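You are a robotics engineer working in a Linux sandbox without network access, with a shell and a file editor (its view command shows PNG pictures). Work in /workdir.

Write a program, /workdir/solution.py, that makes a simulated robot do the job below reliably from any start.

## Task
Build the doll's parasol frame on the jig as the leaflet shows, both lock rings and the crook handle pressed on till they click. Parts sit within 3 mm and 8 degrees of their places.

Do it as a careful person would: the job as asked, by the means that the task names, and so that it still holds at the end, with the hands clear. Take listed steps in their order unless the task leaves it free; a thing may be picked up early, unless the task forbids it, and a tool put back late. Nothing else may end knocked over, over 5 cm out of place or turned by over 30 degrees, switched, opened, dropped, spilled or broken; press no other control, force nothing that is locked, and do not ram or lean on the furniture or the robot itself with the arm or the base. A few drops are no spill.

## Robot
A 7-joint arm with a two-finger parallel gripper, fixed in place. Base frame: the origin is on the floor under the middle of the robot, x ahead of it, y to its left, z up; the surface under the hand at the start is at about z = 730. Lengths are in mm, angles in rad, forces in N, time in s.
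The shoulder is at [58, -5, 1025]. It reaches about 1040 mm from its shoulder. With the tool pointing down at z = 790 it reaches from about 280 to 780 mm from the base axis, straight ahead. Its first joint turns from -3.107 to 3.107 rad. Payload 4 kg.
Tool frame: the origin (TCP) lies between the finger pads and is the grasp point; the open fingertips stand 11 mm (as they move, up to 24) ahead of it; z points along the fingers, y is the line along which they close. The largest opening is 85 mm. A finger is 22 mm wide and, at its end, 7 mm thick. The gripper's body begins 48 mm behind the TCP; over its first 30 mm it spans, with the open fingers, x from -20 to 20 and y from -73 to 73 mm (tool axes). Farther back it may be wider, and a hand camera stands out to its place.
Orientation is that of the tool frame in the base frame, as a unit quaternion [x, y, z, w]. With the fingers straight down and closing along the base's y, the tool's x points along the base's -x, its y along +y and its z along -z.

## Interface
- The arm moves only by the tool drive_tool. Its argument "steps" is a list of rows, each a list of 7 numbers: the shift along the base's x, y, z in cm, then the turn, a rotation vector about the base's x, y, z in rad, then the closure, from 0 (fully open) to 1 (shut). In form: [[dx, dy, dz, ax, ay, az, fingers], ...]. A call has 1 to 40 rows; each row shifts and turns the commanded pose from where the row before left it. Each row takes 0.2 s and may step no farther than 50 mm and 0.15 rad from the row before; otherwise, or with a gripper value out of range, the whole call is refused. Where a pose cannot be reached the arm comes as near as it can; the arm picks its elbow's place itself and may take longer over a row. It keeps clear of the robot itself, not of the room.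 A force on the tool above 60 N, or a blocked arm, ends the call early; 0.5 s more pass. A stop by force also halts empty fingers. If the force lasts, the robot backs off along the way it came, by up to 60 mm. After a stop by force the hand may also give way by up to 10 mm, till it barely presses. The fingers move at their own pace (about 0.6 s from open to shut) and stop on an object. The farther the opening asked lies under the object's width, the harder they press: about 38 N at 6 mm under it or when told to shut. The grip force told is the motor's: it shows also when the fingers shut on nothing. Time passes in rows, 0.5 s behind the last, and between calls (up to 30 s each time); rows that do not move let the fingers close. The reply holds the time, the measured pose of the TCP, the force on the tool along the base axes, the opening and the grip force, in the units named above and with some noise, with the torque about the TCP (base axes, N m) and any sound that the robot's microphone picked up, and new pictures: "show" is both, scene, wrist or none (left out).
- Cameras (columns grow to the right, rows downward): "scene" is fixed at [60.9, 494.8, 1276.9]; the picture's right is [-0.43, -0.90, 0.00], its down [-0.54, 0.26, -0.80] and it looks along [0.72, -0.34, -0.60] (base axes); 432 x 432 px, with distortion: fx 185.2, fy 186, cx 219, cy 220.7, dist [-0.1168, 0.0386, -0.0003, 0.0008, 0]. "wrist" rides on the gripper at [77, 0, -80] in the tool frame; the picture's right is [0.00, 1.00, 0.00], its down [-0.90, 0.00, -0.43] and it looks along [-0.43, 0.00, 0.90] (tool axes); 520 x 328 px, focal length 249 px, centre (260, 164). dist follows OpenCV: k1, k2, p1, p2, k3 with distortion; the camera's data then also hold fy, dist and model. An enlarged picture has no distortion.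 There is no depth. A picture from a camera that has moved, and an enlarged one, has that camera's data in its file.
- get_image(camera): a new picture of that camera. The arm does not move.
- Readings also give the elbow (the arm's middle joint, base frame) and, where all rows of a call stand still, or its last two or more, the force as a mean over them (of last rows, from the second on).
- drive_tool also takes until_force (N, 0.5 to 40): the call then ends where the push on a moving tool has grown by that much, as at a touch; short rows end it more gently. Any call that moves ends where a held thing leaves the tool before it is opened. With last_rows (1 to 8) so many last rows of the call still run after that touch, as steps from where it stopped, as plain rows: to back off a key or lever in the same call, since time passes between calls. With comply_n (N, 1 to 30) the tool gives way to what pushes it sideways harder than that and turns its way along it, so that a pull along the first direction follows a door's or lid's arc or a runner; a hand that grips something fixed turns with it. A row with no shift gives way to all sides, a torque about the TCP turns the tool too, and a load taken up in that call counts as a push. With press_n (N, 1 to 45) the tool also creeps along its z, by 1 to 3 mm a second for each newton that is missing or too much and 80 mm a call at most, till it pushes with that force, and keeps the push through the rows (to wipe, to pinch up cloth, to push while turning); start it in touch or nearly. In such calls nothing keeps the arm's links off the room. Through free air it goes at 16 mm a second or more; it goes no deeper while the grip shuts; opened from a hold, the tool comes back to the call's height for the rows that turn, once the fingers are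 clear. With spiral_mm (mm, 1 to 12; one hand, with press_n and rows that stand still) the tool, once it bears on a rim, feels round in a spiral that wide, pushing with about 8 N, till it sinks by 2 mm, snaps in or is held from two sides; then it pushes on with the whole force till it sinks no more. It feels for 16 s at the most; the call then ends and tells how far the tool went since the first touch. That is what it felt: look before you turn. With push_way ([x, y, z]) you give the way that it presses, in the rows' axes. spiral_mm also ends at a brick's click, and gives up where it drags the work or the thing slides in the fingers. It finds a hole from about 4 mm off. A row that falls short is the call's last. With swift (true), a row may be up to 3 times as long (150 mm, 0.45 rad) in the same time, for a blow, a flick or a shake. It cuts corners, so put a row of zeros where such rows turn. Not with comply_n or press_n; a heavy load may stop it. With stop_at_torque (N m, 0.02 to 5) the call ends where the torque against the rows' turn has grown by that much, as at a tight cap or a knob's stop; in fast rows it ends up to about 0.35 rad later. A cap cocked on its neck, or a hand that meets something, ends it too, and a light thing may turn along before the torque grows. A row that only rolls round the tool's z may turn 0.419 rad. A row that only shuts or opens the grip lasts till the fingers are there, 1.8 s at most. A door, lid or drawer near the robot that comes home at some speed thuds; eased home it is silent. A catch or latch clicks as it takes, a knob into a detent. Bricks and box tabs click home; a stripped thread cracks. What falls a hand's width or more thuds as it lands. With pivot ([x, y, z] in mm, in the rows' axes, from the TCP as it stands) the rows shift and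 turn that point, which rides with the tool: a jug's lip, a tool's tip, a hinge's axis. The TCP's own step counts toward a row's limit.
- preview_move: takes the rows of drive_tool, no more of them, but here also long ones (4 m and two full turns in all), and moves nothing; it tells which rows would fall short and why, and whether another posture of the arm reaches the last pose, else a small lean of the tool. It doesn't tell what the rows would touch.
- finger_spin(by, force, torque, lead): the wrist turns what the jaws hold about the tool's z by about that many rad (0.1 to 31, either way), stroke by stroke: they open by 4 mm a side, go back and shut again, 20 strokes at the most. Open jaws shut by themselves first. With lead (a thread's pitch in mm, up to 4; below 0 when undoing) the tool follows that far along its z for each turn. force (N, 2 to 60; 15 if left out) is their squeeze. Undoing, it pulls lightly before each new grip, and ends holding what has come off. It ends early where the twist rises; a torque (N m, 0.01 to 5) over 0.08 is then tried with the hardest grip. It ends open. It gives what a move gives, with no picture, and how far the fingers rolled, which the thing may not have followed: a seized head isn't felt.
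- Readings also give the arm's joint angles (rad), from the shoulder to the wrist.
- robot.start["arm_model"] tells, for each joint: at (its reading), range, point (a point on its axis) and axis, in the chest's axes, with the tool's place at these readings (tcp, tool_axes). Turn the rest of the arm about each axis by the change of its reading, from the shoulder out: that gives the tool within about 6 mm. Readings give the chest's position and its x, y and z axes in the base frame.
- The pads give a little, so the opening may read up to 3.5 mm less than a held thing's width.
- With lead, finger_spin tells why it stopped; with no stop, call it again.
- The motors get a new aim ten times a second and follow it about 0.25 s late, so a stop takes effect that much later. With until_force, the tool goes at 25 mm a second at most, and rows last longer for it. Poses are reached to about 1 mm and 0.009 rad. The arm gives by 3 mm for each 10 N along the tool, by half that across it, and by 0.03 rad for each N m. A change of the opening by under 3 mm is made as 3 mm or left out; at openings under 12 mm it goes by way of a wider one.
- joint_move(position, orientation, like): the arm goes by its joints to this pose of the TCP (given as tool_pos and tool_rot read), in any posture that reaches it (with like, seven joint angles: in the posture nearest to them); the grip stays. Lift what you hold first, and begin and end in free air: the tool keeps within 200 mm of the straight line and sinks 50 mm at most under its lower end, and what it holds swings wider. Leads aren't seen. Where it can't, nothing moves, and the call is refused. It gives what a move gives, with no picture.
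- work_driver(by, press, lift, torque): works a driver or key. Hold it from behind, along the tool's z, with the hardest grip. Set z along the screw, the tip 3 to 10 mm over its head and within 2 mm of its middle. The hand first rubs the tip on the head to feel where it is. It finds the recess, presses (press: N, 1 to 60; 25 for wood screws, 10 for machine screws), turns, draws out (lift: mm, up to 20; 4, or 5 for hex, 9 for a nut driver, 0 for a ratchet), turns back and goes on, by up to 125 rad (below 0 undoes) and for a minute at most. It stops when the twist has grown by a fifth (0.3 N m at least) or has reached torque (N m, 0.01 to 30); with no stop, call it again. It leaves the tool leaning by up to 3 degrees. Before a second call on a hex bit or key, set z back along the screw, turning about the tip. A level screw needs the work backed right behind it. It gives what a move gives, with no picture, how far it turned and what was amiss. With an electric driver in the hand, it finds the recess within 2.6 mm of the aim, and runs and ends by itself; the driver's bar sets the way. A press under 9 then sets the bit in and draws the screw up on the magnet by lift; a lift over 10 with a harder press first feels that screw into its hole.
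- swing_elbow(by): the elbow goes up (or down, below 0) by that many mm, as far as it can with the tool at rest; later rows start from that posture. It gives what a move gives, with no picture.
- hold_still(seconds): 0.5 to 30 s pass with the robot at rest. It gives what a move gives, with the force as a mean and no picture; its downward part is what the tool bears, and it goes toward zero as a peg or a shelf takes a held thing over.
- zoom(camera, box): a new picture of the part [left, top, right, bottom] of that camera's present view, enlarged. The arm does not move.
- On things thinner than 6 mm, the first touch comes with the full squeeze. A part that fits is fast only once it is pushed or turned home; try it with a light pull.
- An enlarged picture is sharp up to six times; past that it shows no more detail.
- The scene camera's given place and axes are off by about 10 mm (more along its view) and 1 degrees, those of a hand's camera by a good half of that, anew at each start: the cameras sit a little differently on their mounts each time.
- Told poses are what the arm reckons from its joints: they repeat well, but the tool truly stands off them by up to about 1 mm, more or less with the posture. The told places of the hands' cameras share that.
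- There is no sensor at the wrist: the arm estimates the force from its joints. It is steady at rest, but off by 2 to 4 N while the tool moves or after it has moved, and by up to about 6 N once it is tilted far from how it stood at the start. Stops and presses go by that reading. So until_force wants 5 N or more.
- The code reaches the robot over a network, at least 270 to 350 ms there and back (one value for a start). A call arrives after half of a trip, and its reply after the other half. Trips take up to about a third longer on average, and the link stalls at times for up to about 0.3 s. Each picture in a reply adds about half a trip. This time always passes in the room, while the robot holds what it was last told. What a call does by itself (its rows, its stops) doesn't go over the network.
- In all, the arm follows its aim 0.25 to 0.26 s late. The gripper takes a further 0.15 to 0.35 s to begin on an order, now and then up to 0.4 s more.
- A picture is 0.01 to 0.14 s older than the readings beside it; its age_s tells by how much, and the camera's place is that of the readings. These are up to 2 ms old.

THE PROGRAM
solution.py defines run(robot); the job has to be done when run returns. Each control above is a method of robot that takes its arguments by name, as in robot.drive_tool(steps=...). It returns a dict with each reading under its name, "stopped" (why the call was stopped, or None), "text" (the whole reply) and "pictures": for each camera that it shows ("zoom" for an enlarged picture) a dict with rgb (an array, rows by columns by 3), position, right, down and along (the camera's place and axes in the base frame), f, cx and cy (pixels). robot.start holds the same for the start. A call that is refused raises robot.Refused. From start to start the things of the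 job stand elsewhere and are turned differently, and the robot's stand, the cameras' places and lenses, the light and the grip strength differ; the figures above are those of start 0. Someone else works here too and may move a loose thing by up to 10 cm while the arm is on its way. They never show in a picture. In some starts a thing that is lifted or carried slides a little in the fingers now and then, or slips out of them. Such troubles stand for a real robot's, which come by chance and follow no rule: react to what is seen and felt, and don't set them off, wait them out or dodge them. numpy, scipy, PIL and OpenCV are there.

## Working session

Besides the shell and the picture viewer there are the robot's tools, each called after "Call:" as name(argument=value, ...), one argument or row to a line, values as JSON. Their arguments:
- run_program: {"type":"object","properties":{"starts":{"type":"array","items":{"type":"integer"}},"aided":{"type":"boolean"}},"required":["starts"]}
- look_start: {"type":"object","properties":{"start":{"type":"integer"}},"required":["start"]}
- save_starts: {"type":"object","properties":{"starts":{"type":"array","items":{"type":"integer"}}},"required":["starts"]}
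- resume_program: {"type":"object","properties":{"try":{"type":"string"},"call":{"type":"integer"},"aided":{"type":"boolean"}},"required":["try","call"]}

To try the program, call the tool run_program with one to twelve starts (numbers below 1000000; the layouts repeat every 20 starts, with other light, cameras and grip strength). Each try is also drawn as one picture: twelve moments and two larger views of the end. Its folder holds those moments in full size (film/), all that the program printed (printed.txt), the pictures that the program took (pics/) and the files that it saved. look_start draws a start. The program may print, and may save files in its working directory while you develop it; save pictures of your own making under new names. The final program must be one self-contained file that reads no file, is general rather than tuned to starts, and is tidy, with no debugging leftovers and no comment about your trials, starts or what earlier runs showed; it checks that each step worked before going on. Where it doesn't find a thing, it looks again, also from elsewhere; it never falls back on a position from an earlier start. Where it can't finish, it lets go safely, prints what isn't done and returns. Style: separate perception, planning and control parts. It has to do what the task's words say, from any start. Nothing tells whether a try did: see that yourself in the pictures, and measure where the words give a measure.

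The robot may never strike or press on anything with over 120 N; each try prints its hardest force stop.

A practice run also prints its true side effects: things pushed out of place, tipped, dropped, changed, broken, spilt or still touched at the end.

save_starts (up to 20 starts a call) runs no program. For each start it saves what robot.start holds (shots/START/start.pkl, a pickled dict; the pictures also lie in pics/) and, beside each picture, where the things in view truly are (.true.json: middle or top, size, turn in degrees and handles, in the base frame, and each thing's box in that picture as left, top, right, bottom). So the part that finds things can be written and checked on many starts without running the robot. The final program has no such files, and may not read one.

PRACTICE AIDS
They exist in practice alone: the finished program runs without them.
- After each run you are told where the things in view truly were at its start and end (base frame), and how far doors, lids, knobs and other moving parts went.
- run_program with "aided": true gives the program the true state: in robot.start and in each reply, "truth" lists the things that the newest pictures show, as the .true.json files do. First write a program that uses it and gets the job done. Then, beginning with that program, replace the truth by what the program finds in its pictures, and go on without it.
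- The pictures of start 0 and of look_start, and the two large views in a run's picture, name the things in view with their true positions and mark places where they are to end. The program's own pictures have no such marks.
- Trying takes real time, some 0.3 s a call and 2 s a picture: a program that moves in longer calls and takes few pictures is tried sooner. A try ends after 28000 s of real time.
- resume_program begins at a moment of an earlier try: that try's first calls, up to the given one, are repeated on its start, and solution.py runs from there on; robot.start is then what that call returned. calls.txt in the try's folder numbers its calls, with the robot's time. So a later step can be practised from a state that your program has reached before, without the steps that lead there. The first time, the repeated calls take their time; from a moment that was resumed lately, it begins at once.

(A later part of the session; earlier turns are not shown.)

```bash
cd /workdir && cat src/20_fitting.py src/30_finding.py
```

```text
# ======================================================================================
# Perception: pictures and the fitting of shapes to them
# ======================================================================================

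NOMINAL_MOUNT = shift(77, 0, -80) @ turn_y(-25.45 * DEG) @ turn_z(np.pi / 2)
TABLE_CAST = 0.11
PIXEL_MIDDLE = 0.5
FINGER_MARGIN = 1.0
SAMPLES_PER_VIEW = 60
CHANCE_SCORE = 0.25


class Lens:
    """The hand's camera: its told place on the tool, how it truly stands off that, and the table's tone in it."""

    def __init__(self):
        self.told_places = []
        self.pose = np.eye(4)
        self.table_tone = None

    @property
    def told(self):
        return nudged(NOMINAL_MOUNT, np.median(self.told_places, 0))

    def note(self, tool, picture):
        self.told_places.append(twist_between(tool @ NOMINAL_MOUNT, told_camera(picture)))

    def balance(self, views):
        """Takes the green table top in these views as the measure of all colours."""
        tones = np.vstack([view.logs[::3, ::3].reshape(-1, 3) for view in views])
        green = (tones[:, 0] > 4) & (tones[:, 1:].max(1) < 0.02) & (np.abs(tones[:, 1:].sum(1) + 2 * TABLE_CAST) < 0.14)
        self.table_tone = np.median(tones[green] if green.any() else tones, 0)


def told_camera(picture):
    pose = shift(*picture["position"])
    pose[:3, :3] = Rotation.from_matrix(np.c_[picture["right"], picture["down"], picture["along"]]).as_matrix()
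    return pose


class View:
    """A picture of the hand's camera, without distortion."""

    def __init__(self, picture, lens, opening):
        self.focal, self.centre = picture["f"], np.array([picture["cx"], picture["cy"]], float)
        self.matrix = np.vstack([np.c_[self.focal * np.eye(2), self.centre - PIXEL_MIDDLE], UP])
        self.rgb = np.ascontiguousarray(picture["rgb"])
        if picture.get("dist") is not None and np.any(picture["dist"]):
            bent = self.matrix @ np.diag([1, picture.get("fy", self.focal) / self.focal, 1])
            self.rgb = cv2.undistort(self.rgb, bent, np.asarray(picture["dist"], float), None, self.matrix)
        self.size = np.array(self.rgb.shape[1::-1])
        self.lens, self.tool = lens, told_camera(picture) @ inverse(lens.told)
        self.mount = lens.told
        self.fingers = [Body(shape(round(opening)), np.eye(4), in_hand=True) for shape in (pads_shape, links_shape)]
        self.tone = cv2.GaussianBlur(np.sqrt(self.rgb.astype(np.float32) + 6), (0, 0), 0.8)
        self.noise = 0.02 + float(np.median(norm(np.diff(self.tone[::4], axis=1))))
        self._likeness = {}

    @property
    def camera(self):
        return self.tool @ self.mount @ self.lens.pose

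    @property
    def eye(self):
        return self.camera[:3, 3]

    @property
    def logs(self):
        """Logarithms of each pixel's brightness, and of its red and its blue over its green."""
        red, green, blue = np.log(cv2.GaussianBlur(self.rgb.astype(np.float32), (0, 0), 0.6) + 4).transpose(2, 0, 1)
        return np.dstack([(red + green + blue) / 3, red - green, blue - green])

    def tint(self):
        """Each pixel's brightness against the table top, and its hue and chroma with the light's cast taken out."""
        brightness, red, blue = (self.logs - self.lens.table_tone).transpose(2, 0, 1)
        return brightness, np.arctan2(red - TABLE_CAST, TABLE_CAST - blue), np.hypot(red - TABLE_CAST, TABLE_CAST - blue)

    def likeness(self, colour):
        """How well each pixel has the colour, from 0 to 1."""
        if colour not in self._likeness:
            (brightness, hue, chroma), ranges = self.tint, np.array(colour) * [[1], [DEG], [1]]
            middle, half = ranges.mean(1), np.ptp(ranges, axis=1) / 2
            offs = ((np.abs(brightness - middle[0]) - half[0]) / 0.15,
                    (np.abs(wrap(hue - middle[1])) - half[1]) * chroma / (0.008 + 0.015 * chroma),
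                    (np.abs(chroma - middle[2]) - half[2]) / (0.02 + 0.05 * chroma))
            self._likeness[colour] = np.exp(-0.5 * sum(np.maximum(off, 0) ** 2 for off in offs)).astype(np.float32)
        return self._likeness[colour]

    def uncovered(self, bodies=()):
        """The pixels that look well down, past the fingers and the given bodies."""
        grid = np.dstack(np.meshgrid(*(np.linspace(0, size, 12) for size in self.size)))
        mask = (cv2.resize(self.rays(grid)[..., 2], tuple(self.size)) < -0.3).astype(np.uint8)
        for body in [*bodies, *self.fingers]:
            pose = self.pose_of(body)
            for _, corners in body.shape.solids:
                corners = apply(pose, corners)
                corners = corners[apply(inverse(self.camera), corners)[:, 2] > 5]
                if len(corners):
                    outline = cv2.convexHull(np.round(np.clip(self.project(corners), -4000, 4000)).astype(np.int32))
                    cv2.fillConvexPoly(mask, outline, 0)
                    cv2.polylines(mask, [outline], True, 0, 1 + round(2.5 * min(self.scale_at(corners[0]), 6)))
        return mask.astype(np.float32)

    def pose_of(self, body):
        return self.tool @ body.pose if body.in_hand else body.pose

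    def project(self, points):
        local = apply(inverse(self.camera), points)
        return self.centre + self.focal * local[..., :2] / np.maximum(local[..., 2:], 1.0) - PIXEL_MIDDLE

    def rays(self, pixels):
        flat = (np.asarray(pixels, float) + PIXEL_MIDDLE - self.centre) / self.focal
        return unit(np.concatenate([flat, np.ones_like(flat[..., :1])], -1) @ self.camera[:3, :3].T)

    def scale_at(self, point):
        """Pixels for each mm at that point."""
        return self.focal / max(apply(inverse(self.camera), point)[2], 20.0)

    def frames(self, pixels, border=2):
        return np.all((pixels >= border) & (pixels <= self.size - 1 - border), -1)

    def hidden(self, points, bodies, margin=0.4):
        """Which points the fingers or the given bodies, grown by the margin, hide."""
        hidden = np.zeros(len(points), bool)
        for body in [*bodies, *self.fingers]:
            back = inverse(self.pose_of(body))
            grown = max(margin, FINGER_MARGIN) if body in self.fingers else margin
            hidden |= body.shape.hides(apply(back, points), apply(back, self.eye), grown)
        return hidden

    def edge_samples(self, body, others=(), spacing=5.0, border=2):
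        """Points on the body's visible edges (own frame), their pixels and the edges' normals there."""
        pose = self.pose_of(body)
        eye = apply(inverse(pose), self.eye)
        edges = body.shape.outline(eye)
        lengths = norm(np.diff(self.project(apply(pose, edges)), axis=1)[:, 0])
        ends = np.cumsum(np.minimum(lengths, 1500))
        marks = np.arange(spacing / 2, ends[-1], spacing)
        which = np.searchsorted(ends, marks)
        part = 1 - (ends[which] - marks) / np.minimum(lengths[which], 1500)
        along = edges[which, 1] - edges[which, 0]
        points = edges[which, 0] + part[:, None] * along
        pixels = self.project(apply(pose, points))
        keep = np.flatnonzero(self.frames(pixels, border))
        keep = keep[~body.shape.hides(points[keep], eye)]
        keep = keep[~self.hidden(apply(pose, points[keep]), [other for other in others if other is not body], -0.12)]
        tangents = unit(self.project(apply(pose, points[keep] + 0.01 * unit(along[keep]))) - pixels[keep])
        return points[keep], pixels[keep], tangents[:, ::-1] * [1, -1]

    def steps(self, pixels, normals, reach):
        """The brightness or colour steps along each normal: their offsets and their strengths (0 to 1)."""
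        offsets = np.arange(-reach - 2, reach + 3, dtype=np.float32)
        profile = 0
        for aside in (-1.5, 0, 1.5):
            start = pixels + aside * normals[:, ::-1] * [1, -1]
            grid = (start[:, None] + offsets[None, :, None] * normals[:, None]).astype(np.float32)
            profile = profile + cv2.remap(self.tone, grid, None, cv2.INTER_LINEAR, borderMode=cv2.BORDER_REPLICATE)
        slope = norm(profile[:, 2:] - profile[:, :-2]) / 6
        before, middle, after = slope[:, :-2], slope[:, 1:-1], slope[:, 2:]
        peak = (middle >= before) & (middle > after)
        where = offsets[2:-2] + 0.5 * (before - after) / np.minimum(before - 2 * middle + after, -1e-6) * peak
        strength = peak * middle ** 2 / (middle ** 2 + (3 * self.noise) ** 2) * (middle > 1.2 * self.noise)
        best = np.argsort(-middle * peak, 1)[:, :6]
        return np.take_along_axis(where, best, 1), np.take_along_axis(strength, best, 1)


def pixel_rates(view, body, points, normals):
    """How far the samples move along their normals as the body and as the camera is nudged."""
    to_camera = inverse(view.camera) @ view.pose_of(body)
    local = apply(to_camera, points)
    across = np.c_[normals, -np.sum(normals * local[:, :2], 1) / local[:, 2]] * view.focal / local[:, 2:]
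    own = across @ to_camera[:3, :3]
    return np.c_[own, np.cross(points, own)], -np.c_[across, np.cross(local, across)]


def fit(views, bodies, others=(), reach=8.0, lens_slack=None, wobble=0.0, finest=1.0):
    """Moves the bodies until their edges lie on those in the pictures, and scores each from 0 to 1.

    reach is how far off (pixels) they may be at first. With lens_slack the camera's place on the hand is
    fitted too; with wobble (mm) so is each picture's place, which may be about that far from the told one.
    """
    lens = views[0].lens
    movers = [*bodies, *([lens] if lens_slack is not None else [])]
    slack = np.concatenate([body.slack for body in bodies] + [lens_slack] * (lens_slack is not None)
                           + [np.r_[[wobble] * 3, [wobble / 600] * 3]] * len(views))
    free = slack > 0
    origins, told = [mover.pose for mover in movers], [view.tool @ view.mount for view in views]
    total = np.zeros(len(slack))
    rounds = max(int(np.ceil(np.log2(max(reach / finest, 1)))), 1)
    for width in [*np.geomspace(reach / 1.5, finest, rounds + 1), finest]:
        rates, places, strengths, shares, owners = [], [], [], [], []
        for v, view in enumerate(views):
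            for b, body in enumerate(bodies):
                points, pixels, normals = view.edge_samples(body, [*others, *bodies], 4.0 + width)
                if not len(points):
                    continue
                rate = np.zeros((len(points), len(slack)))
                rate[:, 6 * b:6 * b + 6], by_camera = pixel_rates(view, body, points, normals)
                if lens_slack is not None:
                    rate[:, 6 * len(bodies):6 * len(movers)] = by_camera
                if not body.in_hand:
                    rate[:, 6 * (len(movers) + v):6 * (len(movers) + v + 1)] = by_camera
                where, strength = view.steps(pixels, normals, int(2.5 * width) + 1)
                rates.append(rate[:, free] * slack[free])
                places.append(where)
                strengths.append(strength)
                shares.append(np.full(len(points), min(1.0, SAMPLES_PER_VIEW / len(points))))
                owners.append(np.full(len(points), b))
        if not rates:
            for body in bodies:
                body.score = body.evidence = 0.0
            break
        rates, places, strengths, shares, owners = map(np.concatenate, (rates, places, strengths, shares, owners))
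        step, so_far = np.zeros(free.sum()), total[free] / slack[free]
        for _ in range(8):
            likeness = strengths * np.exp(-0.5 * ((places - (rates @ step)[:, None]) / width) ** 2)
            support = likeness.sum(1)
            aim = (likeness * places).sum(1) / np.maximum(support, 1e-9)
            weight = shares * support / (support + 0.25) / (0.6 * width) ** 2
            normal = rates.T @ (rates * weight[:, None]) + np.eye(len(step))
            step = np.linalg.solve(normal, rates.T @ (weight * aim) - so_far)
        total[free] += step * slack[free]
        for k, (mover, origin) in enumerate(zip(movers, origins)):
            mover.pose = nudged(origin, total[6 * k:6 * k + 6])
        if wobble:
            for k, (view, place) in enumerate(zip(views, told), len(movers)):
                view.tool = nudged(place @ lens.pose, total[6 * k:6 * k + 6]) @ inverse(view.mount @ lens.pose)
        for b, body in enumerate(bodies):
            mine = owners == b
            body.score = float(likeness[mine].max(1).sum() / (mine.sum() + 5))
            body.evidence = (body.score - CHANCE_SCORE) * np.sqrt(mine.sum())


def best_fit(views, body, poses, others, reach):
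    """Fits the body from each of the poses, and leaves it at the one with the most evidence."""
    others = [other for other in others if other is not body]
    trials = [Body(body.shape, pose, body.slack, body.in_hand) for pose in poses]
    for trial in trials:
        fit(views, [trial], others, reach)
    best = max(trials, key=lambda trial: trial.evidence)
    body.pose, body.score, body.evidence = best.pose, best.score, best.evidence
    return trials


# ======================================================================================
# Perception: finding things
# ======================================================================================

LEVEL_STEP = 7.0
COLOUR_WEIGHT = 0.35
FIXTURE_SCORE = 0.45


class Chart:
    """A square of the table as the views show it, redrawn as from straight above in cells."""

    def __init__(self, views, middle, half, cell):
        self.views, self.cell = views, cell
        steps = np.arange(-int(half / cell), int(half / cell)) * cell
        self.places = np.stack(np.meshgrid(steps, steps), -1) + middle[:2]
        self.masks = [view.uncovered() for view in views]
        self.slopes = functools.cache(self._slopes)

    def mapping(self, view, height, finer=1):
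        """The homography from the cells at this height, each split so many times, to the view's pixels."""
        size = self.cell / finer
        x, y = self.places[0, 0] - (self.cell - size) / 2
        return view.matrix @ inverse(view.camera)[:3] @ [[size, 0, x], [0, size, y], [0, 0, TABLE_Z + height], [0, 0, 1]]

    def warped(self, view, image, height, finer=1):
        size = finer * len(self.places)
        return cv2.warpPerspective(image, self.mapping(view, height, finer), (size, size),
                                   flags=cv2.INTER_LINEAR | cv2.WARP_INVERSE_MAP)

    def blurred(self, view, image, share):
        """The view's image, blurred over this share of a cell."""
        scale = view.focal / (view.eye[2] - TABLE_Z)
        return cv2.GaussianBlur(image, (0, 0), max(share * self.cell * scale, 0.3))

    def mean(self, images, masks, heights, quorum):
        """For the cells at each height, the mean of the views' images; it fades where under a quorum shows them."""
        total = 0
        for view, image, mask in zip(self.views, images, masks):
            both = self.blurred(view, np.dstack([image * mask, mask]), 0.35)
< truncated lines 288-303 >
... np.array([cv2.resize(strength * np.cos(angle - k * np.pi / 8) ** 8, shown.shape, interpolation=cv2.INTER_AREA)
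                             for k in range(8)], np.float32)
            total = total + (maps - maps.mean(0)) * shown / len(self.views)
        return total

    def footprint(self, points, grown=0.0):
        """The cells that the convex outline of these points covers."""
        mask = np.zeros(self.places.shape[:2], np.uint8)
        outline = cv2.convexHull(np.round(16 * (points[:, :2] - self.places[0, 0]) / self.cell).astype(np.int32))
        cv2.fillConvexPoly(mask, outline, 1, shift=4)
        if grown:
            cv2.polylines(mask, [outline], True, 1, 2 * round(grown / self.cell), shift=4)
        return mask

    def find_fixture(self, fixture):
        """The score and the pose with which the fixture's patch best covers its colour, with table top around it."""
        colours = self.colours(fixture.colour, fixture.level) - self.colours(TABLE_TOP, fixture.level)
        stencil, matches = Chart([], np.zeros(2), norm(fixture.patch).max() + 40, self.cell), []
        for yaw in np.arange(0, 2 * np.pi / fixture.turns, 2.5 * DEG):
            patch, whole = apply(turn_z(yaw), fixture.patch), apply(turn_z(yaw), fixture.shape.corners)
            inside = stencil.footprint(patch)
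            around = stencil.footprint(patch, 20) & ~inside & ~stencil.footprint(whole)
            score = cv2.filter2D(colours, -1, inside / inside.sum() - around / around.sum(), borderType=cv2.BORDER_CONSTANT)
            matches.append((score.max() / 2, level_pose([*self.places.reshape(-1, 2)[score.argmax()], TABLE_Z], yaw)))
        return max(matches, key=lambda match: match[0])

    def table(self):
        """The cells of the table top, with all that stands on it."""
        bare = cv2.morphologyEx((self.colours(TABLE_TOP, 0) > 0.6).astype(np.uint8), cv2.MORPH_OPEN, np.ones((3, 3)))
        _, labels, stats, _ = cv2.connectedComponentsWithStats(bare)
        large = np.flatnonzero(stats[1:, cv2.CC_STAT_AREA] * self.cell ** 2 > 100 ** 2) + 1
        return cv2.erode(self.footprint(self.places[np.isin(labels, large)]) if len(large) else bare, np.ones((3, 3)))

    def table_in(self, view):
        """The view's pixels that look onto the table."""
        return cv2.warpPerspective(self.table.astype(np.float32), self.mapping(view, 0), tuple(view.size))

    def spots(self, kind, masks):
        """The likeliest places of a part, with their scores, by its colour or any odd one in the pixels not masked."""
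        heights = np.arange(4, 100 if isinstance(kind, Rod) else STICK_TOP + 20, LEVEL_STEP)
        images = [part_likeness(view, kind) + 0.15 * np.maximum(1 - sum(map(view.likeness, (TABLE_TOP, WOOD, BLUE))), 0)
                  for view in self.views]
        size = min(kind.radius / 2, 12) / self.cell
        blobs = np.array([(cv2.GaussianBlur(layer, (0, 0), size) - cv2.GaussianBlur(layer, (0, 0), 3 * size)) * (1 - height / 700)
                          for layer, height in zip(self.mean(images, masks, heights, 1.8), heights)])
        spots = []
        while len(spots) < 8 and blobs.max() > 0.015:
            level, row, column = np.unravel_index(blobs.argmax(), blobs.shape)
            place = np.r_[self.places[row, column], TABLE_Z + heights[level]]
            spots.append((blobs.max(), place))
            for layer, height in zip(blobs, heights):
                for view in self.views:
                    along = place + (view.eye - place) * (height - heights[level]) / (view.eye[2] - place[2])
                    cell = np.round((along[:2] - self.places[0, 0]) / self.cell).astype(int)
                    cv2.circle(layer, tuple(cell.tolist()), round((kind.radius + 15) / self.cell), 0, -1)
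        return spots

    def scan(self, shape, pose, yaws, count):
        """For each yaw, the score and pose of the best match of a shape that lies as in the pose, anywhere."""
        points, angles = edges_from_above(shape, pose, count)
        levels = np.round((points[:, 2] - TABLE_Z) / LEVEL_STEP).astype(int)
        reach = int(norm(points[:, :2]).max() / self.cell) + 2
        size = len(self.places) - 2 * reach
        matches = []
        for yaw in yaws:
            cells = np.round(apply(turn_z(yaw), points)[:, :2] / self.cell).astype(int) + reach
            ways = np.round((angles + yaw) * 8 / np.pi).astype(int) % 8
            total = np.zeros((size, size), np.float32)
            for (x, y), way, level in zip(cells, ways, levels):
                total += self.slopes(level)[way, y:y + size, x:x + size]
            y, x = np.unravel_index(total.argmax(), total.shape)
            matches.append((total[y, x] / len(points), shift(*self.places[y + reach, x + reach]) @ turn_z(yaw) @ pose))
        return matches


def edges_from_above(shape, pose, count):
    """So many points on the edges that show from above, and the bearings of the edges' normals."""
    eye = apply(inverse(pose), pose[:3, 3] + 1e4 * UP)
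    edges = shape.outline(eye)
    along = np.diff(apply(pose, edges), axis=1)[:, 0]
    ends = np.cumsum(norm(along[:, :2]) * (np.abs(along[:, 2]) < 2 * norm(along[:, :2])))
    marks = (np.arange(6 * count) + 0.5) * ends[-1] / (6 * count)
    which = np.searchsorted(ends, marks)
    points = edges[which, 1] - ((ends[which] - marks) / norm(along[which, :2]))[:, None] * np.diff(edges[which], axis=1)[:, 0]
    keep = np.flatnonzero(~shape.hides(points, eye, -0.02))
    keep = keep[np.linspace(0, len(keep) - 1, count).astype(int)]
    return apply(pose, points[keep]), bearing(along[which[keep]].T) + np.pi / 2


def part_likeness(view, kind):
    """How well each pixel has one of the part's colours, leaving out the thin seams between other colours."""
    likeness = sum(view.likeness(colour) for colour, _, _ in kind.paint)
    return cv2.morphologyEx(np.minimum(likeness, 1), cv2.MORPH_OPEN, np.ones((2, 2)))


def colour_match(kind, pose, views, others=()):
    """How well the views show the part's colours where it would be, from 0 to 1; hidden points count as a half."""
    match = 0.0
    for colour, points, weight in kind.paint:
        points, values = apply(pose, points), [0.5]
        for view in views:
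            pixels = view.project(points)
            shown = view.frames(pixels)
            if others:
                shown[shown] = ~view.hidden(points[shown], others)
            values += list(view.likeness(colour)[tuple(np.round(pixels[shown]).astype(int).T[::-1])])
        match += weight * np.mean(values)
    return match


def judge(part, views, others, reach):
    """Fits the part to the views, and tells how well its edges and its colours agree with them."""
    others = [other for other in others if other is not part]
    fit(views, [part], others, reach * views[0].scale_at(part.middle))
    return part.score + COLOUR_WEIGHT * colour_match(part.kind, part.pose, views, others)


def find_bar(kind, views, masks, place):
    """The two ends of the straight line near the place along which the views best show the rod's colours."""
    chart, rise = Chart(views, place, kind.tip + 15, 2.0), 2.5
    heights = np.arange(max(place[2] - TABLE_Z - 60, 1), place[2] - TABLE_Z + 60, rise)
    volume = chart.mean([part_likeness(view, kind) for view in views], masks, heights, 1.8)
    origin, scale = np.r_[chart.places[0, 0], TABLE_Z + heights[0]], np.array([chart.cell, chart.cell, rise])
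    points = origin + scale * np.argwhere(volume >= 0.7 * volume.max())[:, ::-1]
    random, length = np.random.default_rng(0), 2 * kind.radius
    first, second = points[random.integers(len(points), size=(2, 6000))]
    ends = first[:, None] + unit(second - first)[:, None] * length * ([[0], [1]] - random.random((len(first), 1, 1)))
    for scatter in (3, 2, 1.2, 0.6, 0):
        middles, along = ends.mean(1, keepdims=True), unit(np.diff(ends, axis=1))
        samples = middles + along * length * np.linspace(-0.5, 0.5, 40)[:, None]
        scores = map_coordinates(volume, ((samples - origin) / scale).T[::-1], order=1).mean(0)
        scores *= (norm(along[:, 0]) > 0.5) * np.exp(-(np.maximum(norm(middles[:, 0] - place) - length / 2, 0) / 30) ** 2)
        best = samples[np.argsort(-scores)[:30]][:, [0, -1]]
        ends = np.repeat(best, 30, 0) + scatter * random.normal(size=(900, 2, 3))
    return best[0]


def poses_on_bar(kind, ends):
    """The ways in which a rod may lie between two ends: either way round, and rolled by any angle."""
    rolls = np.arange(0, 360 if kind.flip_height is None else 180, 22.5) * DEG
    return [(0.0, level_pose(ends.mean(0), bearing(along)) @ turn_y(-np.arcsin(along[2])) @ turn_x(roll) @ shift(-kind.middle[0]))
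            for along in (unit(ends[1] - ends[0]), unit(ends[0] - ends[1])) for roll in rolls]


def poses_near(kind, views, place):
    """Poses, with their scores, in which the part's edges match the views: on the table or at about the place's height."""
    cell = 1.0 + kind.radius / 60
    chart = Chart(views, place, 1.7 * kind.radius + 24, cell)
    yaws = np.arange(0, 2 * np.pi, min(15 * DEG, 2 * cell / kind.radius) if kind.turns == 1 else 15 * DEG)
    matches = []
    for lie in kind.lies:
        support = place[2] - TABLE_Z - apply(lie, kind.middle)[2]
        for level in {max(round(support / LEVEL_STEP) + step, 0) for step in (-2, 0, 2)} | ({0} if support < 30 else set()):
            matches += chart.scan(kind.shape, raised(lie, TABLE_Z + level * LEVEL_STEP), yaws, 70)
    return sorted(matches, key=lambda match: -match[0])[:300]


def best_trial(kind, poses, views, others):
    """The part fitted from the best of these poses, and how well it agrees with the views."""
    slack = slack_for(kind, (3, 2, 2, 0.25, 0.03, 0.03) if isinstance(kind, Rod) else (4, 4, 4, 0.12, 0.12, 0.12))
    results = []
    for pose in poses:
        trial = Part(kind.shape, pose, slack, kind=kind)
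        worth = judge(trial, views, others, 2.5)
        sunk = max(TABLE_Z - apply(trial.pose, kind.shape.corners)[:, 2].min(), 0)
        trial.pose = raised(trial.pose, sunk)
        results.append((trial, worth - 0.02 * sunk ** 2))
    return max(results, key=lambda result: result[1] + 0.01 * result[0].evidence)


def mistakable(kind):
    """Sets of moves, in the part's frame, to poses that may be mistaken for the true one."""
    def about_middle(vector):
        return shift(*kind.middle) @ turn(vector) @ shift(*-kind.middle)

    if isinstance(kind, Rod):
        slides = [shift(x) for x in np.arange(-24, 25, 4)]
        rolls = [turn_x(roll * DEG) for roll in range(0, 360 if kind.flip_height is None else 180, 30)]
        return slides + [about_middle(np.pi * UP) @ slide for slide in slides], rolls, slides[5:8]
    tilts = [about_middle(angle * DEG * axis) for angle in (-14, 14) for axis in np.eye(3)[:2 + (kind.turns > 0)]]
    flips = [about_middle([np.pi, 0, 0])] * (kind.flip_height is None)
    return [np.eye(4), *flips, *tilts], [np.eye(4), *tilts]


def polish(part, views, others):
    """The part in the pose near its present one that agrees best with the views; None if they don't show it."""
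    for moves in mistakable(part.kind):
        part, worth = best_trial(part.kind, [part.pose @ move for move in moves], views, others)
    return part if worth > part.kind.agreement else None


def locate(kind, views, place, others):
    """The part as the close views show it near this place, lying in any way; None if they don't show it."""
    if isinstance(kind, Rod):
        masks = [view.uncovered([other for other in others if isinstance(other, Part)]) for view in views]
        matches = poses_on_bar(kind, find_bar(kind, views, masks, place))
    else:
        matches = poses_near(kind, views, place)
    poses = []
    for _, pose in sorted(matches, key=lambda match: -match[0] - COLOUR_WEIGHT * colour_match(kind, match[1], views)):
        if len(poses) < 10 and all(isinstance(kind, Rod) or apart(kind, pose, other) > 5 for other in poses):
            poses.append(pose)
    part, worth = best_trial(kind, poses, views, others)
    return part if worth > 0.7 * kind.agreement else None


def follow_up(part, view, others):
    """Fits a part that may have slid a little on what it lies on. Tells whether the view shows it."""
    slack = sliding_slack(part, part.pose[2, :3], 2, 0.07)
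    slides = (0, 5, -5, 10, -10) if isinstance(part.kind, Rod) else (0,)
    trials = [Part(part.shape, part.pose @ shift(slide), slack, kind=part.kind) for slide in slides]
    worths = [judge(trial, [view], [other for other in others if other is not part], 3) for trial in trials]
    best = np.argmax(worths - 0.004 * np.abs(slides))
    part.pose = trials[best].pose
    return worths[best] > part.kind.agreement


def follow_in_hand(part, view, others, width):
    """Fits a held part that may have slid or turned between the pads."""
    scale, across = view.scale_at(view.tool[:3, 3]), part.pose[1, :3]
    spin = slack_for(part.kind, (0, 0, 0, 0, 0, 0 if isinstance(part.kind, Rod) else 0.1))
    part.slack = sliding_slack(part, across, 0.5, 0.005, 0.3) + spin
    loose, pads = sliding_slack(part, across, 4, 0.15) + spin, shift(z=fingertip(width) - 4)

    def slid(moves):
        return [shift(x, 0, z) @ pads @ turn_y(angle) @ inverse(pads) @ part.pose for x, z, angle in moves]

    near = slid([(0, 0, 0), (4, 0, 0), (-4, 0, 0), (0, 5, 0), (0, -4, 0)]), loose
    if part.kind is STRETCHER:  # The camera looks at its thin side, where only a slide along it shows well.
        near = [part.pose @ shift(x) for x in (0, 4, -4, 8, -8)], part.slack + (1.5, 0, 0, 0, 0, 0)
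    far = slid(itertools.product((-8, 0, 8), (0, 5, 10), (-0.35, -0.17, 0, 0.17, 0.35))), loose
    moved = Body(part.shape, part.pose, in_hand=True)
    for poses, slack in (near, far):
        if moved.score < 0.45:
            moved.slack = slack
            best_fit([view], moved, poses, others, 2.5 * scale)
    fit([view], [part], others, 0.8 * scale)
    if moved.score > part.score + 0.05:
        part.pose = moved.pose


def slack_for(kind, slack):
    """Round parts show no turn about their axis."""
    return np.array(slack, float) * [1, 1, 1, 1, 1, kind.turns > 0]


def sliding_slack(part, normal, slide, spin, firm=0.5):
    """The slack of a part that can slide on a plane and turn on it; the plane's normal is in the part's frame."""
    return slack_for(part.kind, np.r_[slide + (firm - slide) * normal ** 2, 0.01 + spin * np.abs(normal)])


def apart(kind, first, second):
    """How far a part's points must move to get from one pose to the other, or to a twin of it."""
    sizes = np.ptp(kind.shape.corners, axis=0) / 2
    marks = kind.middle + np.vstack([np.diag(sizes), -np.diag(sizes)])
    if not kind.turns:
        marks = kind.middle + kind.radius * np.array([UP, -UP])
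    return min(norm(apply(first, marks) - apply(second @ twin, marks)).max() for twin in kind.twins)
```

```bash
cd /workdir && cat src/40_motion.py src/45_handling.py
```

```text
# ======================================================================================
# Planning: the arm's postures and its routes
# ======================================================================================

SHOULDER = np.array([60.0, 0.0, 1024.6])
UPPER_ARM, FOREARM, HAND_LENGTH = 420.7, 314.4, 309.5
JOINT_LOW = np.array([-3.05, -0.4, -3.05, 0.035, -3.05, -2.04, -3.05])
JOINT_HIGH = np.array([3.05, 2.2, 3.05, 2.53, 3.05, 2.04, 3.05])
LINKS = ((0, 0, 0), (0, -11.8, UPPER_ARM), (0, 0, 0), (0, 12.8, FOREARM), (0, 0, 0), (0, 0, HAND_LENGTH), (0, 0, 0))
ROW_SHIFT, LOADED_ROW_SHIFT, ROW_TURN = 44.0, 25.0, 0.135
UNUSABLE = 1e3


def joint_turns(index, angles):
    """The rotations of one joint for a batch of angles, and its axis."""
    c, s, zero, one = np.cos(angles), np.sin(angles), np.zeros_like(angles), np.ones_like(angles)
    if index % 2:
        return np.stack([c, zero, s, zero, one, zero, -s, zero, c], 1).reshape(-1, 3, 3), np.array([0, 1.0, 0])
    sign = 1.0 if index == 0 else -1.0
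    return np.stack([c, -sign * s, zero, sign * s, c, zero, zero, zero, one], 1).reshape(-1, 3, 3), sign * UP


def forward(joints):
    """For a batch of postures: the tool's poses, the Jacobians (m, rad) and the elbows."""
    axes, place = np.tile(np.eye(3), (len(joints), 1, 1)), np.tile(SHOULDER, (len(joints), 1))
    hinges, places = [], []
    for index, link in enumerate(LINKS):
        turns, axis = joint_turns(index, joints[:, index])
        hinges.append(axes @ axis)
        places.append(place)
        axes = axes @ turns
        place = place + axes @ np.array(link, float)
    hinges, places = np.stack(hinges, 1), np.stack(places, 1)
    poses = np.tile(np.eye(4), (len(joints), 1, 1))
    poses[:, :3, :3], poses[:, :3, 3] = axes * [-1, -1, 1], place
    jacobians = np.concatenate([np.cross(hinges, place[:, None] - places) / 1000, hinges], 2).transpose(0, 2, 1)
    return poses, jacobians, places[:, 3]


def wrist_of(pose):
    return pose[:3, 3] - HAND_LENGTH * pose[:3, 2]


def postures(pose):
    """Postures, elbow up, that put the tool near this pose."""
    reach = wrist_of(pose) - SHOULDER
    distance = norm(reach)
    if not 250 < distance < UPPER_ARM + FOREARM - 3:
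        return np.zeros((0, 7))
    out = reach / distance
    along = (distance ** 2 + UPPER_ARM ** 2 - FOREARM ** 2) / (2 * distance)
    up = unit(UP - out * out[2])
    swivels = np.linspace(-0.9, 0.9, 13)[:, None]
    elbows = along * out + np.sqrt(UPPER_ARM ** 2 - along ** 2) * (np.cos(swivels) * up + np.sin(swivels) * np.cross(out, up))
    forwards = np.where(elbows[:, :2] @ out[:2] > -40, 1, -1)
    q1 = np.arctan2(elbows[:, 1] * forwards, elbows[:, 0] * forwards)
    q2 = np.arccos(elbows[:, 2] / UPPER_ARM) * forwards
    axes = joint_turns(0, q1)[0] @ joint_turns(1, q2)[0]
    forearm = np.einsum("nij,ni->nj", axes, unit(reach - elbows))
    q3, q4 = np.arctan2(-forearm[:, 1], forearm[:, 0]), np.arccos(forearm[:, 2])
    axes = axes @ joint_turns(2, q3)[0] @ joint_turns(3, q4)[0]
    rest = axes.transpose(0, 2, 1) @ (pose[:3, :3] * [-1, -1, 1])
    q5, q6 = -np.arctan2(rest[:, 1, 2], rest[:, 0, 2]), np.arccos(np.clip(rest[:, 2, 2], -1, 1))
    q7 = -np.arctan2(rest[:, 2, 1], -rest[:, 2, 0])
    plain = np.c_[q1, q2, q3, q4, q5, q6, q7]
    return np.vstack([plain, np.c_[plain[:, :4], wrap(q5 + np.pi), -q6, wrap(q7 + np.pi)]])


def elbow_offset(poses, elbows):
    """How far each elbow has swung out of the upright plane through the shoulder and the wrist."""
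    out = unit((poses[:, :3, 3] - HAND_LENGTH * poses[:, :3, 2] - SHOULDER)[:, :2])
    return np.abs(out[:, 0] * (elbows - SHOULDER)[:, 1] - out[:, 1] * (elbows - SHOULDER)[:, 0])


def strain(joints, poses, jacobians, elbows):
    """How near each posture is to a joint's end, to a singularity, to the robot's body or to the bench."""
    room = np.minimum(joints - JOINT_LOW, JOINT_HIGH - joints)
    ease = np.sqrt(np.maximum(np.linalg.eigvalsh(jacobians @ jacobians.transpose(0, 2, 1))[:, 0], 1e-9))
    cost = 2 * np.sum(np.maximum(1 - room / 0.35, 0) ** 2, 1) + (0.06 / ease) ** 2
    cost += np.maximum(1 - (elbows[:, 2] - SHOULDER[2]) / 200, 0) ** 2 + (elbow_offset(poses, elbows) / 260) ** 4
    return cost + UNUSABLE * ((room.min(1) < 0.06) | (ease < 0.018) | (elbows[:, 2] < SHOULDER[2] + 30))


def track(joints, path):
    """Follows a path of poses from a batch of postures as the arm would: last postures, worst strains."""
    joints, worst = joints.copy(), np.zeros(len(joints))
    for pose in path:
        for _ in range(6):
            poses, jacobians, elbows = forward(joints)
            turns = Rotation.from_matrix(pose[:3, :3] @ poses[:, :3, :3].transpose(0, 2, 1)).as_rotvec()
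            errors = np.c_[(pose[:3, 3] - poses[:, :3, 3]) / 1000, turns]
            if np.all((norm(errors) < 0.004) | (worst >= UNUSABLE)):
                break
            damped = jacobians @ jacobians.transpose(0, 2, 1) + 1e-4 * np.eye(6)
            steps = np.einsum("nij,ni->nj", jacobians, np.linalg.solve(damped, errors[..., None])[..., 0])
            joints += steps * np.minimum(1, 0.3 / np.maximum(np.abs(steps).max(1, keepdims=True), 1e-9))
        worst = np.maximum(worst, strain(joints, poses, jacobians, elbows) + UNUSABLE * (norm(errors) > 0.006))
        if worst.min() >= UNUSABLE:
            break
    return joints, worst


def side_and_slant(pose):
    """Splits a tool's orientation into its camera's bearing and a slant away from straight down."""
    upright = swing(pose[:3, 2], -UP) @ pose
    return yaw_of(upright), rotation_vector(inverse(upright) @ pose)


def blend(start, end, parts, long_way=False, bow=0.0):
    """Poses between two tool poses. The tool turns about the vertical the short or the long way round,
    and its path bows out to the left by that much."""
    (side0, slant0), (side1, slant1) = side_and_slant(start), side_and_slant(end)
    sweep, chord = wrap(side1 - side0), end[:3, 3] - start[:3, 3]
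    sweep -= long_way * 2 * np.pi * np.sign(sweep)
    aside = bow * unit(np.cross(UP, chord))
    return [shift(*(start[:3, 3] + part * chord + 4 * part * (1 - part) * aside)) @ tool_axes(side0 + part * sweep)
            @ turn(slant0 + part * (slant1 - slant0)) for part in parts]


def stretch(start, end, row_shift=ROW_SHIFT, long_way=False, bow=0.0, eased=True):
    """The poses of the rows from one pose to another, starting and ending gently."""
    probe = blend(start, end, (0, 0.02, 0.5, 0.52, 0.98, 1), long_way, bow)
    full = max(50 * np.max([np.divide(gap(a, b), (row_shift, ROW_TURN)) for a, b in zip(probe[::2], probe[1::2])]), 0.01)
    count = int(np.ceil(full + 1.5 * eased))
    speeds = np.minimum(1, (np.minimum(np.arange(count), np.arange(count)[::-1]) + 1) / 2.5) if eased else np.ones(count)
    while speeds.max() * full > speeds.sum():
        speeds = np.insert(speeds, len(speeds) // 2, speeds.max())
    return blend(start, end, np.cumsum(speeds) / speeds.sum(), long_way, bow)


def along(path, step):
    """Poses, so far apart at most, along a path of straight pieces on which the tool doesn't turn."""
    poses = [path[0]]
    for start, end in zip(path, path[1:]):
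        chord = end[:3, 3] - start[:3, 3]
        poses += [shift(*(part * chord)) @ start for part in np.linspace(0, 1, int(np.ceil(norm(chord) / step)) + 1)[1:]]
    return poses


def surface_points(shape, spacing=4.0):
    """Points along a shape's edges and round sides."""
    edges = np.concatenate([shape.outline(eye) for eye in np.diag([1e4, 1e4, 1e4])[:1 + bool(len(shape.barrels))]])
    points = [np.linspace(a, b, int(norm(b - a) / spacing) + 2) for a, b in edges]
    points = np.vstack([*points, shape.corners])
    return points[np.unique(np.round(points / (0.6 * spacing)), axis=0, return_index=True)[1]]


@functools.cache
def skin(shape):
    return surface_points(shape)


class Obstacles:
    """The table and the things on it, as the hand and its load must keep clear of them."""

    def __init__(self, bodies):
        self.bodies = list(bodies)
        self.points = np.vstack([np.zeros((0, 3))] + [apply(body.pose, skin(body.shape)) for body in self.bodies])
        self.boxes = [apply(body.pose, body.shape.corners) for body in self.bodies]
        self.boxes = [(corners.min(0), corners.max(0)) for corners in self.boxes]

    def room(self, shape, pose, limit=20.0):
        """How far a shape at this pose stays from everything, up to the limit."""
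        corners = apply(pose, shape.corners)
        low, high = corners.min(0) - limit, corners.max(0) + limit
        room = min(limit, corners[:, 2].min() - TABLE_Z)
        near = self.points[np.all((self.points > low) & (self.points < high), 1)]
        if len(near):
            room = min(room, shape.clearance(apply(inverse(pose), near), limit).min())
        for body, (start, end) in zip(self.bodies, self.boxes):
            inside = corners[np.all((corners > start - limit) & (corners < end + limit), 1)]
            if len(inside):
                room = min(room, body.shape.clearance(apply(inverse(body.pose), inside), limit).min())
        return room

    def room_on(self, path, carried, limit=20.0, give_up=-np.inf):
        """The least room along a path of tool poses for the bodies that ride with the tool."""
        least = limit
        for pose, body in itertools.product(path, carried):
            least = min(least, self.room(body.shape, pose @ body.pose, least))
            if least < give_up:
                break
        return least


def hand_bodies(opening):
    """The pads and the rest of the hand."""
    return [Body(shape(round(opening)), np.eye(4), in_hand=True) for shape in (pads_shape, bulk_shape)]


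def work_strain(work):
    """The least strain with which any posture gets through these tool poses."""
    starts = postures(work[0])
    return track(starts, along(work, 60))[1].min() if len(starts) else UNUSABLE


def lifted(pose, height, upright):
    """The pose raised to this height, set upright if wanted, and drawn in or out where the arm needs that."""
    if height <= pose[2, 3] and not upright:
        return pose
    pose = raised(pose, max(height - pose[2, 3], 0))
    if upright:
        pose = shift(*pose[:3, 3]) @ tool_axes(side_and_slant(pose)[0])
    reach = wrist_of(pose) - SHOULDER
    flat = np.clip(norm(reach[:2]), 230, np.sqrt(max(700 ** 2 - reach[2] ** 2, 230 ** 2)))
    return shift(*(unit(reach[:2]) * flat - reach[:2])) @ pose


@dataclass
class Route:
    """Rows to drive, then (if the posture has to change) a move by the joints, then more rows."""
    first: list
    swap: tuple = None
    last: list = field(default_factory=list)


def plan_route(start, joints, work, obstacles, carried):
    """A free route to the first of the poses `work` that ends in a posture fit for them all."""
    goal, job, now = work[0], along(work, 60), np.array([joints], float)
    least, lowest = work_strain(work), max(start[2, 3], goal[2, 3])
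    bearable = max(12.0, track(now, [start])[1][0] + 2)
    heights = [lowest] + [h for h in TABLE_Z + np.array([90, 130, 180, 240, 290, 340]) if h > lowest + 15]
    loaded = any(isinstance(body, Part) for body in carried)

    def free(first, second, *manner):
        needed = min(12.0, max(0.7 * obstacles.room_on([pose for pose in (first, second) if pose is start or pose is goal],
                                                       carried), 0.5))
        return obstacles.room_on(stretch(first, second, 14, *manner, eased=False), carried, needed + 1, needed) >= needed

    def rows(first, second, *manner):
        return stretch(first, second, LOADED_ROW_SHIFT if loaded else ROW_SHIFT, *manner) if max(gap(first, second)) > 1e-4 else []

    fallback = None
    for upright, height in [(False, 0), *itertools.product((False, True), heights)]:
        above, over = lifted(start, height, upright), lifted(goal, height, upright)
        bows = (0, 80, -80, 160, -160) if loaded and height < TABLE_Z + 140 else (0,)
        for bow, long_way in itertools.product(bows, (False, True)):
            path = rows(start, above) + rows(above, over, long_way, bow) + rows(over, goal)
            arrived, on_way = track(now, path)
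            at_work = track(arrived, job)[1][0] if on_way[0] < bearable else UNUSABLE
            good = at_work < least + 1.2
            if good or (at_work < 6 and not fallback):
                if free(above, over, long_way, bow) and free(start, above) and free(over, goal):
                    fallback = Route(path)
                    if good:
                        return fallback
    for height, upright in itertools.product(heights, (False, True)):
        above, over = lifted(start, height, upright), lifted(goal, height, upright)
        risen, rising = track(now, rows(start, above))
        options = postures(over)
        if rising[0] >= bearable or not len(options):
            continue
        options = track(options, [over])[0]
        costs = track(options, [over, *rows(over, goal), *job])[1] + 0.15 * np.abs(options - risen).max(1)
        if costs.min() >= UNUSABLE or not (free(start, above) and free(over, goal)):
            continue
        for best in np.argsort(costs)[:3]:
            sweep = forward(np.linspace(risen[0], options[best], 40))[0]
            if costs[best] < UNUSABLE and obstacles.room_on(sweep, carried, 41, 40) >= 40:
                return Route(rows(start, above), (over, options[best]), rows(over, goal))
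    return fallback


def way_out(pose, obstacles, carried):
    """The lowest pose straight above this one at which the hand and its load are clear of all things."""
    for height in range(0, 260, 10):
        if obstacles.room_on([raised(pose, height)], carried, 4) >= 3:
            return raised(pose, height)
    return raised(pose, 40)


# ======================================================================================
# Planning: grips, the ways to and from the parts' places, and viewpoints
# ======================================================================================

HOVER, LIFT_OFF = 38.0, 3.0
STEEPEST = 62 * DEG
PAD_ROOM, BULK_ROOM = 0.6, 3.0


@dataclass
class Way:
    """How the hand takes or leaves a part that has this pose: its path down, the posture that it needs,
    and the shifts by which it gets the part out."""
    grip: Grip
    pose: np.ndarray
    path: list
    joints: np.ndarray
    cost: float
    exit: tuple = ()


def easiest_posture(tool, joints):
    """What it costs to hold the tool at this pose, coming from these joints, and the posture for it."""
    options = postures(tool) if tool[2, 2] < -np.cos(STEEPEST) else []
    if not len(options):
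        return UNUSABLE, joints
    costs = strain(options, *forward(options)) + 0.2 * np.abs(options - joints).max(1)
    return costs.min(), options[costs.argmin()]


def crowding(obstacles, path, opening):
    """What it costs to pass this near to the things around."""
    pads, bulk = hand_bodies(opening)
    poses = along(path, 6)[::-1]
    if obstacles.room_on(poses, [pads], 2, PAD_ROOM) < PAD_ROOM:
        return UNUSABLE
    room = obstacles.room_on(poses, [bulk], 14, BULK_ROOM)
    return UNUSABLE if room < BULK_ROOM else ((14 - room) / 8) ** 2


def cheapest(ways, extra_cost):
    """The best usable way; extra_cost is slow, and is asked only about ways that may still win."""
    best = None
    for way in sorted(ways, key=lambda way: way.cost):
        if way.cost >= (UNUSABLE if best is None else best.cost - 0.3):
            break
        way.cost += extra_cost(way)
        if way.cost < (UNUSABLE if best is None else best.cost):
            best = way
    return best


def approach(tool):
    """The path down to a grip, along the pads' faces."""
    across = tool[:3, 1]
    return [shift(*(HOVER * unit(UP - across * across[2]))) @ tool, tool]


def ways_at(poses, grip, joints, path_to):
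    for pose in poses:
        tool = pose @ grip.pose
        cost, posture = easiest_posture(tool, joints)
        if cost < UNUSABLE:
            yield Way(grip, pose, path_to(tool), posture, cost + 6 * tool[2, 1] ** 2)


def way_to_leave(poses, height, grip, others, joints):
    """The best way to lower a part, held with this grip, from that height into one of the poses."""
    def extra_cost(way):
        opened = crowding(others, approach(way.path[1]), grip.opening)
        if opened >= UNUSABLE or work_strain(way.path) >= UNUSABLE:
            return UNUSABLE
        return max(opened, crowding(others, way.path, grip.width))

    return cheapest(ways_at(poses, grip, joints, lambda tool: [raised(tool, height), tool]), extra_cost)


def shifted(pose, shifts):
    return [pose] + [shift(*step) @ pose for step in shifts]


def snag(part, obstacles, shifts):
    """How much deeper than at first a part gets into other things as it goes by these shifts."""
    itself = [Body(part.shape, np.eye(4))]
    start = raised(part.pose, LIFT_OFF)
    return max(obstacles.room_on([start], itself, 0) - obstacles.room_on(along(shifted(start, shifts), 4), itself, 0), 0)


def exits(part, obstacles):
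    """The ways out for a part, with their costs: straight up or, if something lies over it, after a slide."""
    ways = [(snag(part, obstacles, [80 * UP]), 0, (HOVER * UP,))]
    if ways[0][0] > 0.7:
        slides = [length * heading(angle) for length in (8, 18, 32, 50) for angle in np.arange(0, 360, 30) * DEG]
        slides += [side * length * part.pose[:3, 0] for length in (15, 35, 60) for side in (1, -1) if side * part.pose[2, 0] > -0.1]
        ways += [(snag(part, obstacles, [slide, slide + 80 * UP]), 1 + norm(slide) / 25,
                  (LIFT_OFF * UP, LIFT_OFF * UP + slide, HOVER * UP + slide)) for slide in slides]
    return sorted(((3 * depth + cost, shifts) for depth, cost, shifts in ways), key=lambda way: way[0])[:6]


class Pickup:
    """The ways to take a part from among the other things, worked out as they are needed."""

    def __init__(self, part, others, joints, play=12.0):
        self.part, self.itself, self.others, self.joints = part, Obstacles([part]), Obstacles(others), joints
        grips = [replace(grip, play=min(grip.play, play)) for grip in part.kind.grips_at(part.pose)]
        self.grips = sorted(grips, key=lambda grip: grip.cost)
        self.exits = exits(part, self.others)
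        self.way_with = functools.cache(self._way_with)

    def _way_with(self, grip):
        def extra_cost(way):
            opened = crowding(self.others, way.path, grip.opening)
            if opened >= UNUSABLE or crowding(self.itself, way.path, grip.opening) >= UNUSABLE:
                return UNUSABLE
            for cost, way.exit in self.exits:
                shut = crowding(self.others, shifted(way.path[1], way.exit)[::-1], grip.width)
                if shut < UNUSABLE and cost < self.exits[0][0] + 3:
                    return max(opened, shut) + cost - self.exits[0][0] + UNUSABLE * (work_strain(way.path) >= UNUSABLE)
            return UNUSABLE

        twins = self.part.kind.twins[:1 if isinstance(self.part.kind, Rod) else None]
        return cheapest(ways_at([self.part.pose @ twin for twin in twins], grip, self.joints, approach), extra_cost)

    def way_to(self, poses, height, suits=None):
        """The way to take the part, with a grip that suits, so that it can be lowered into one of the poses."""
        best, least, misses = None, UNUSABLE, 0
        levels = np.unique(np.round([pose[2] for pose in poses], 3).reshape(-1, 4), axis=0)
        for grip in filter(suits, self.grips):
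            if grip.cost > least - 1.5 or misses > 40:
                break
            slants, pads = levels @ grip.pose[:, 2], apply(grip.pose, pads_shape(round(grip.opening)).corners)
            lowest = (pads @ levels[:, :3].T + levels[:, 3]).min(0)
            if not np.any((slants < -np.cos(STEEPEST)) & (lowest > TABLE_Z + PAD_ROOM)):
                continue
            take = self.way_with(grip)
            leave = take and way_to_leave(poses, height, grip, self.others, take.joints)
            misses += take is not None and leave is None and len(poses) > 2
            if leave and grip.cost + take.cost + leave.cost < least:
                best, least = take, grip.cost + take.cost + leave.cost
        return best


def plan_push(part, others, joints):
    """How the shut fingers can push a part to where there is more room round it. The way's pose is where it ends."""
    obstacles, itself, points = Obstacles(others), Obstacles([part]), apply(part.pose, skin(part.shape))
    floor, pads = points[:, 2].min(), pads_shape(0)
    tall = obstacles.points[obstacles.points[:, 2] > floor + 4]
    ways = []

    def cramp(step):
        return max(min(part.kind.radius, 26) + 30 - norm((tall - part.middle - step)[:, :2]).min(), 0)

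    for angle, length in itertools.product(np.arange(0, 360, 22.5) * DEG, (12, 25, 40, 60)):
        step = length * heading(angle)
        if cramp(step) <= max(cramp(0) - 4, 0) and snag(part, obstacles, [step]) < 0.5:
            for quarter, lean in itertools.product(range(4), (0, 20, -20, 40, -40)):
                axes = tool_axes(angle + quarter * np.pi / 2, lean * DEG)
                tool = shift(*part.middle[:2], floor + 1.5) @ axes @ shift(-11 * np.sign(lean), 0, -fingertip(0))
                cost, posture = easiest_posture(tool, joints)
                ways.append(Way(None, shift(*step) @ part.pose, [tool], posture, cost + cramp(step) / 3 + length / 40 + abs(lean) / 40))

    def extra_cost(way):
        tool, step = way.path[0], way.pose[:3, 3] - part.pose[:3, 3]
        while itself.room(pads, tool, 3) < 2.5 or crowding(itself, approach(tool), 0) >= UNUSABLE:
            tool = shift(*(-1.5 * unit(step))) @ tool
            if gap(tool, way.path[0])[0] > part.kind.radius + 30:
                return UNUSABLE
        way.path = [*approach(tool), shift(*(step + 3 * unit(step))) @ tool]
        return crowding(obstacles, [*way.path, raised(way.path[-1], HOVER)], 0) + UNUSABLE * (work_strain(way.path) >= UNUSABLE)

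    return cheapest(ways, extra_cost)


def free_spots(chart, things, near, radius, count=3):
    """Places on the bare table, well within reach and away from its edges and from all things."""
    bare = chart.table.copy()
    for body in things:
        bare &= ~chart.footprint(apply(body.pose, body.shape.corners))
    room = cv2.distanceTransform(bare, cv2.DIST_L2, 5) * chart.cell
    cost = np.abs(norm(chart.places - SHOULDER[:2]) - 500) + 0.15 * norm(chart.places - near[:2]) + 4 * np.maximum(radius + 45 - room, 0)
    cost[room < radius] = np.inf
    spots = []
    while len(spots) < count and np.isfinite(cost.min()):
        spots.append(np.r_[chart.places.reshape(-1, 2)[cost.argmin()], TABLE_Z])
        cost[norm(chart.places - spots[-1][:2]) < 80] = np.inf
    return spots


def overhangs(rod, slabs, things):
    """Poses in which a rod lies across a slab's edge with its plain end jutting out, rolled just so far that it
    falls upright when let go. Fingers that hold that end by the rod's top and bottom have room beside the slab."""
    poses, obstacles = [], Obstacles(things)
    bed = Shape().box((-8, rod.tip + 4), (-8, 8), (2, 25))
    for fixture, body in slabs:
        for start, end in zip(fixture.patch, np.roll(fixture.patch, -1, 0)):
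            for point in np.linspace(start, end, int(norm(end - start) / 10))[2:-2]:
                place = body.pose @ level_pose(point + fixture.level * UP, bearing(end - start) - np.pi / 2) @ shift(25 - rod.tip)
                if 300 < norm(apply(place, rod.middle)[:2] - SHOULDER[:2]) < 660 and obstacles.room(bed, place, 2) > 1:
                    poses += [place @ shift(rod.middle[0]) @ rod.resting(turn_x(roll * DEG)) for roll in (40, -40, 140, -140)
                              if abs(roll) < 90 or rod.flip_height is not None]
    return poses


def resting_places(kind, chart, fixtures, things):
    """Sets of poses in which a part may be set down for a new grip, the more useful ones first.
    Each comes with a test of the grips that suit it, if not all do."""
    spots = free_spots(chart, things, fixtures[JIG].pose[:3, 3], kind.radius + 25)
    yaws = np.arange(0, 360, 30) * DEG

    def on_table(attitudes, height=0.0):
        twins = kind.twins[::2 if kind.turns == 0 else 1]
        for spot in spots:
            yield [level_pose(spot + height * UP, yaw) @ kind.resting(attitude) @ twin
                   for yaw in yaws for attitude in attitudes for twin in twins], None

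    if isinstance(kind, Rod):
        obstacles = Obstacles([thing for thing in things if isinstance(thing, Part)])
        lanes = [fixtures[RACK].pose @ place for held, place in RACK.holds if held is kind]
        lanes = [lane for lane in lanes if obstacles.room(kind.shape, lane, 5) > 4]
        for lane in sorted(lanes, key=lambda lane: norm(lane[:2, 3] - SHOULDER[:2]))[:3]:
            yield [lane @ twin for twin in kind.twins], lambda grip: grip.settled is None
        yield from on_table([np.eye(4)])
        slabs = [(fixture, fixtures[fixture]) for fixture in (BOARD, RACK)]
        yield overhangs(kind, slabs, things), lambda grip: grip.pose[0, 3] > kind.tip - 25
        yield from on_table([turn_x(roll * DEG) for roll in (90, -90, 135, -135)], 3.0)
    elif kind is CROOK:
        for height in (0.0, 6.0):
            yield from on_table([turn_x(np.pi / 2), turn_x(-np.pi / 2)], height)
        yield from on_table([turn_x(roll * DEG) @ turn_z(spin * DEG) for roll in (90, -90) for spin in (50, -50)], 4.0)
    else:
        safe_tilt = 0.6 * np.arctan2(kind.shape.corners[:, 0].max(), kind.middle[2])
        for tilt, height in ((0, 0.0), (0, 6.0), (safe_tilt, 5.0), (np.pi / 2, 0.0)):
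            yield from on_table([turn_y(-tilt), turn_x(tilt)][:1 + (kind.turns > 0 and tilt > 0)], height)


def viewpoint(point, distance, side, elevation):
    """The tool's pose that shows the point from that side, a little above the fingers."""
    eye = point + distance * (heading(side) * np.cos(elevation) + UP * np.sin(elevation))
    axes = tool_axes(side, 76 * DEG - elevation)
    return shift(*(eye - apply(axes, NOMINAL_MOUNT[:3, 3]))) @ axes


def plan_view(point, distance, elevation, obstacles, joints, carried, side=None, avoid=()):
    """A free viewpoint that the arm gets to easily: near the given side, and away from the sides to avoid."""
    ways = []
    for azimuth, slant in itertools.product(np.arange(0, 360, 15) * DEG, (0, 15, -15)):
        tool = viewpoint(point, distance, azimuth, elevation + slant * DEG)
        cost, posture = easiest_posture(tool, joints)
        cost += abs(slant) / 15 + sum(6 * max(0, 1 - abs(wrap(azimuth - other)) / 1.5) for other in avoid)
        ways.append(Way(None, tool, [tool], posture, cost + (0 if side is None else 4 * wrap(azimuth - side) ** 2)))

    def extra_cost(way):
        eye = apply(way.pose, NOMINAL_MOUNT[:3, 3])
        sight = point + np.linspace(0.2, 1, 25)[:, None] * (eye - point)
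        blocked = any(body.shape.clearance(apply(inverse(body.pose), sight), 15).min() < 12 for body in obstacles.bodies)
        return 1.5 * blocked + UNUSABLE * (obstacles.room_on(way.path, carried, 21, 20) < 20)

    best = cheapest(ways, extra_cost)
    return best and best.pose
```

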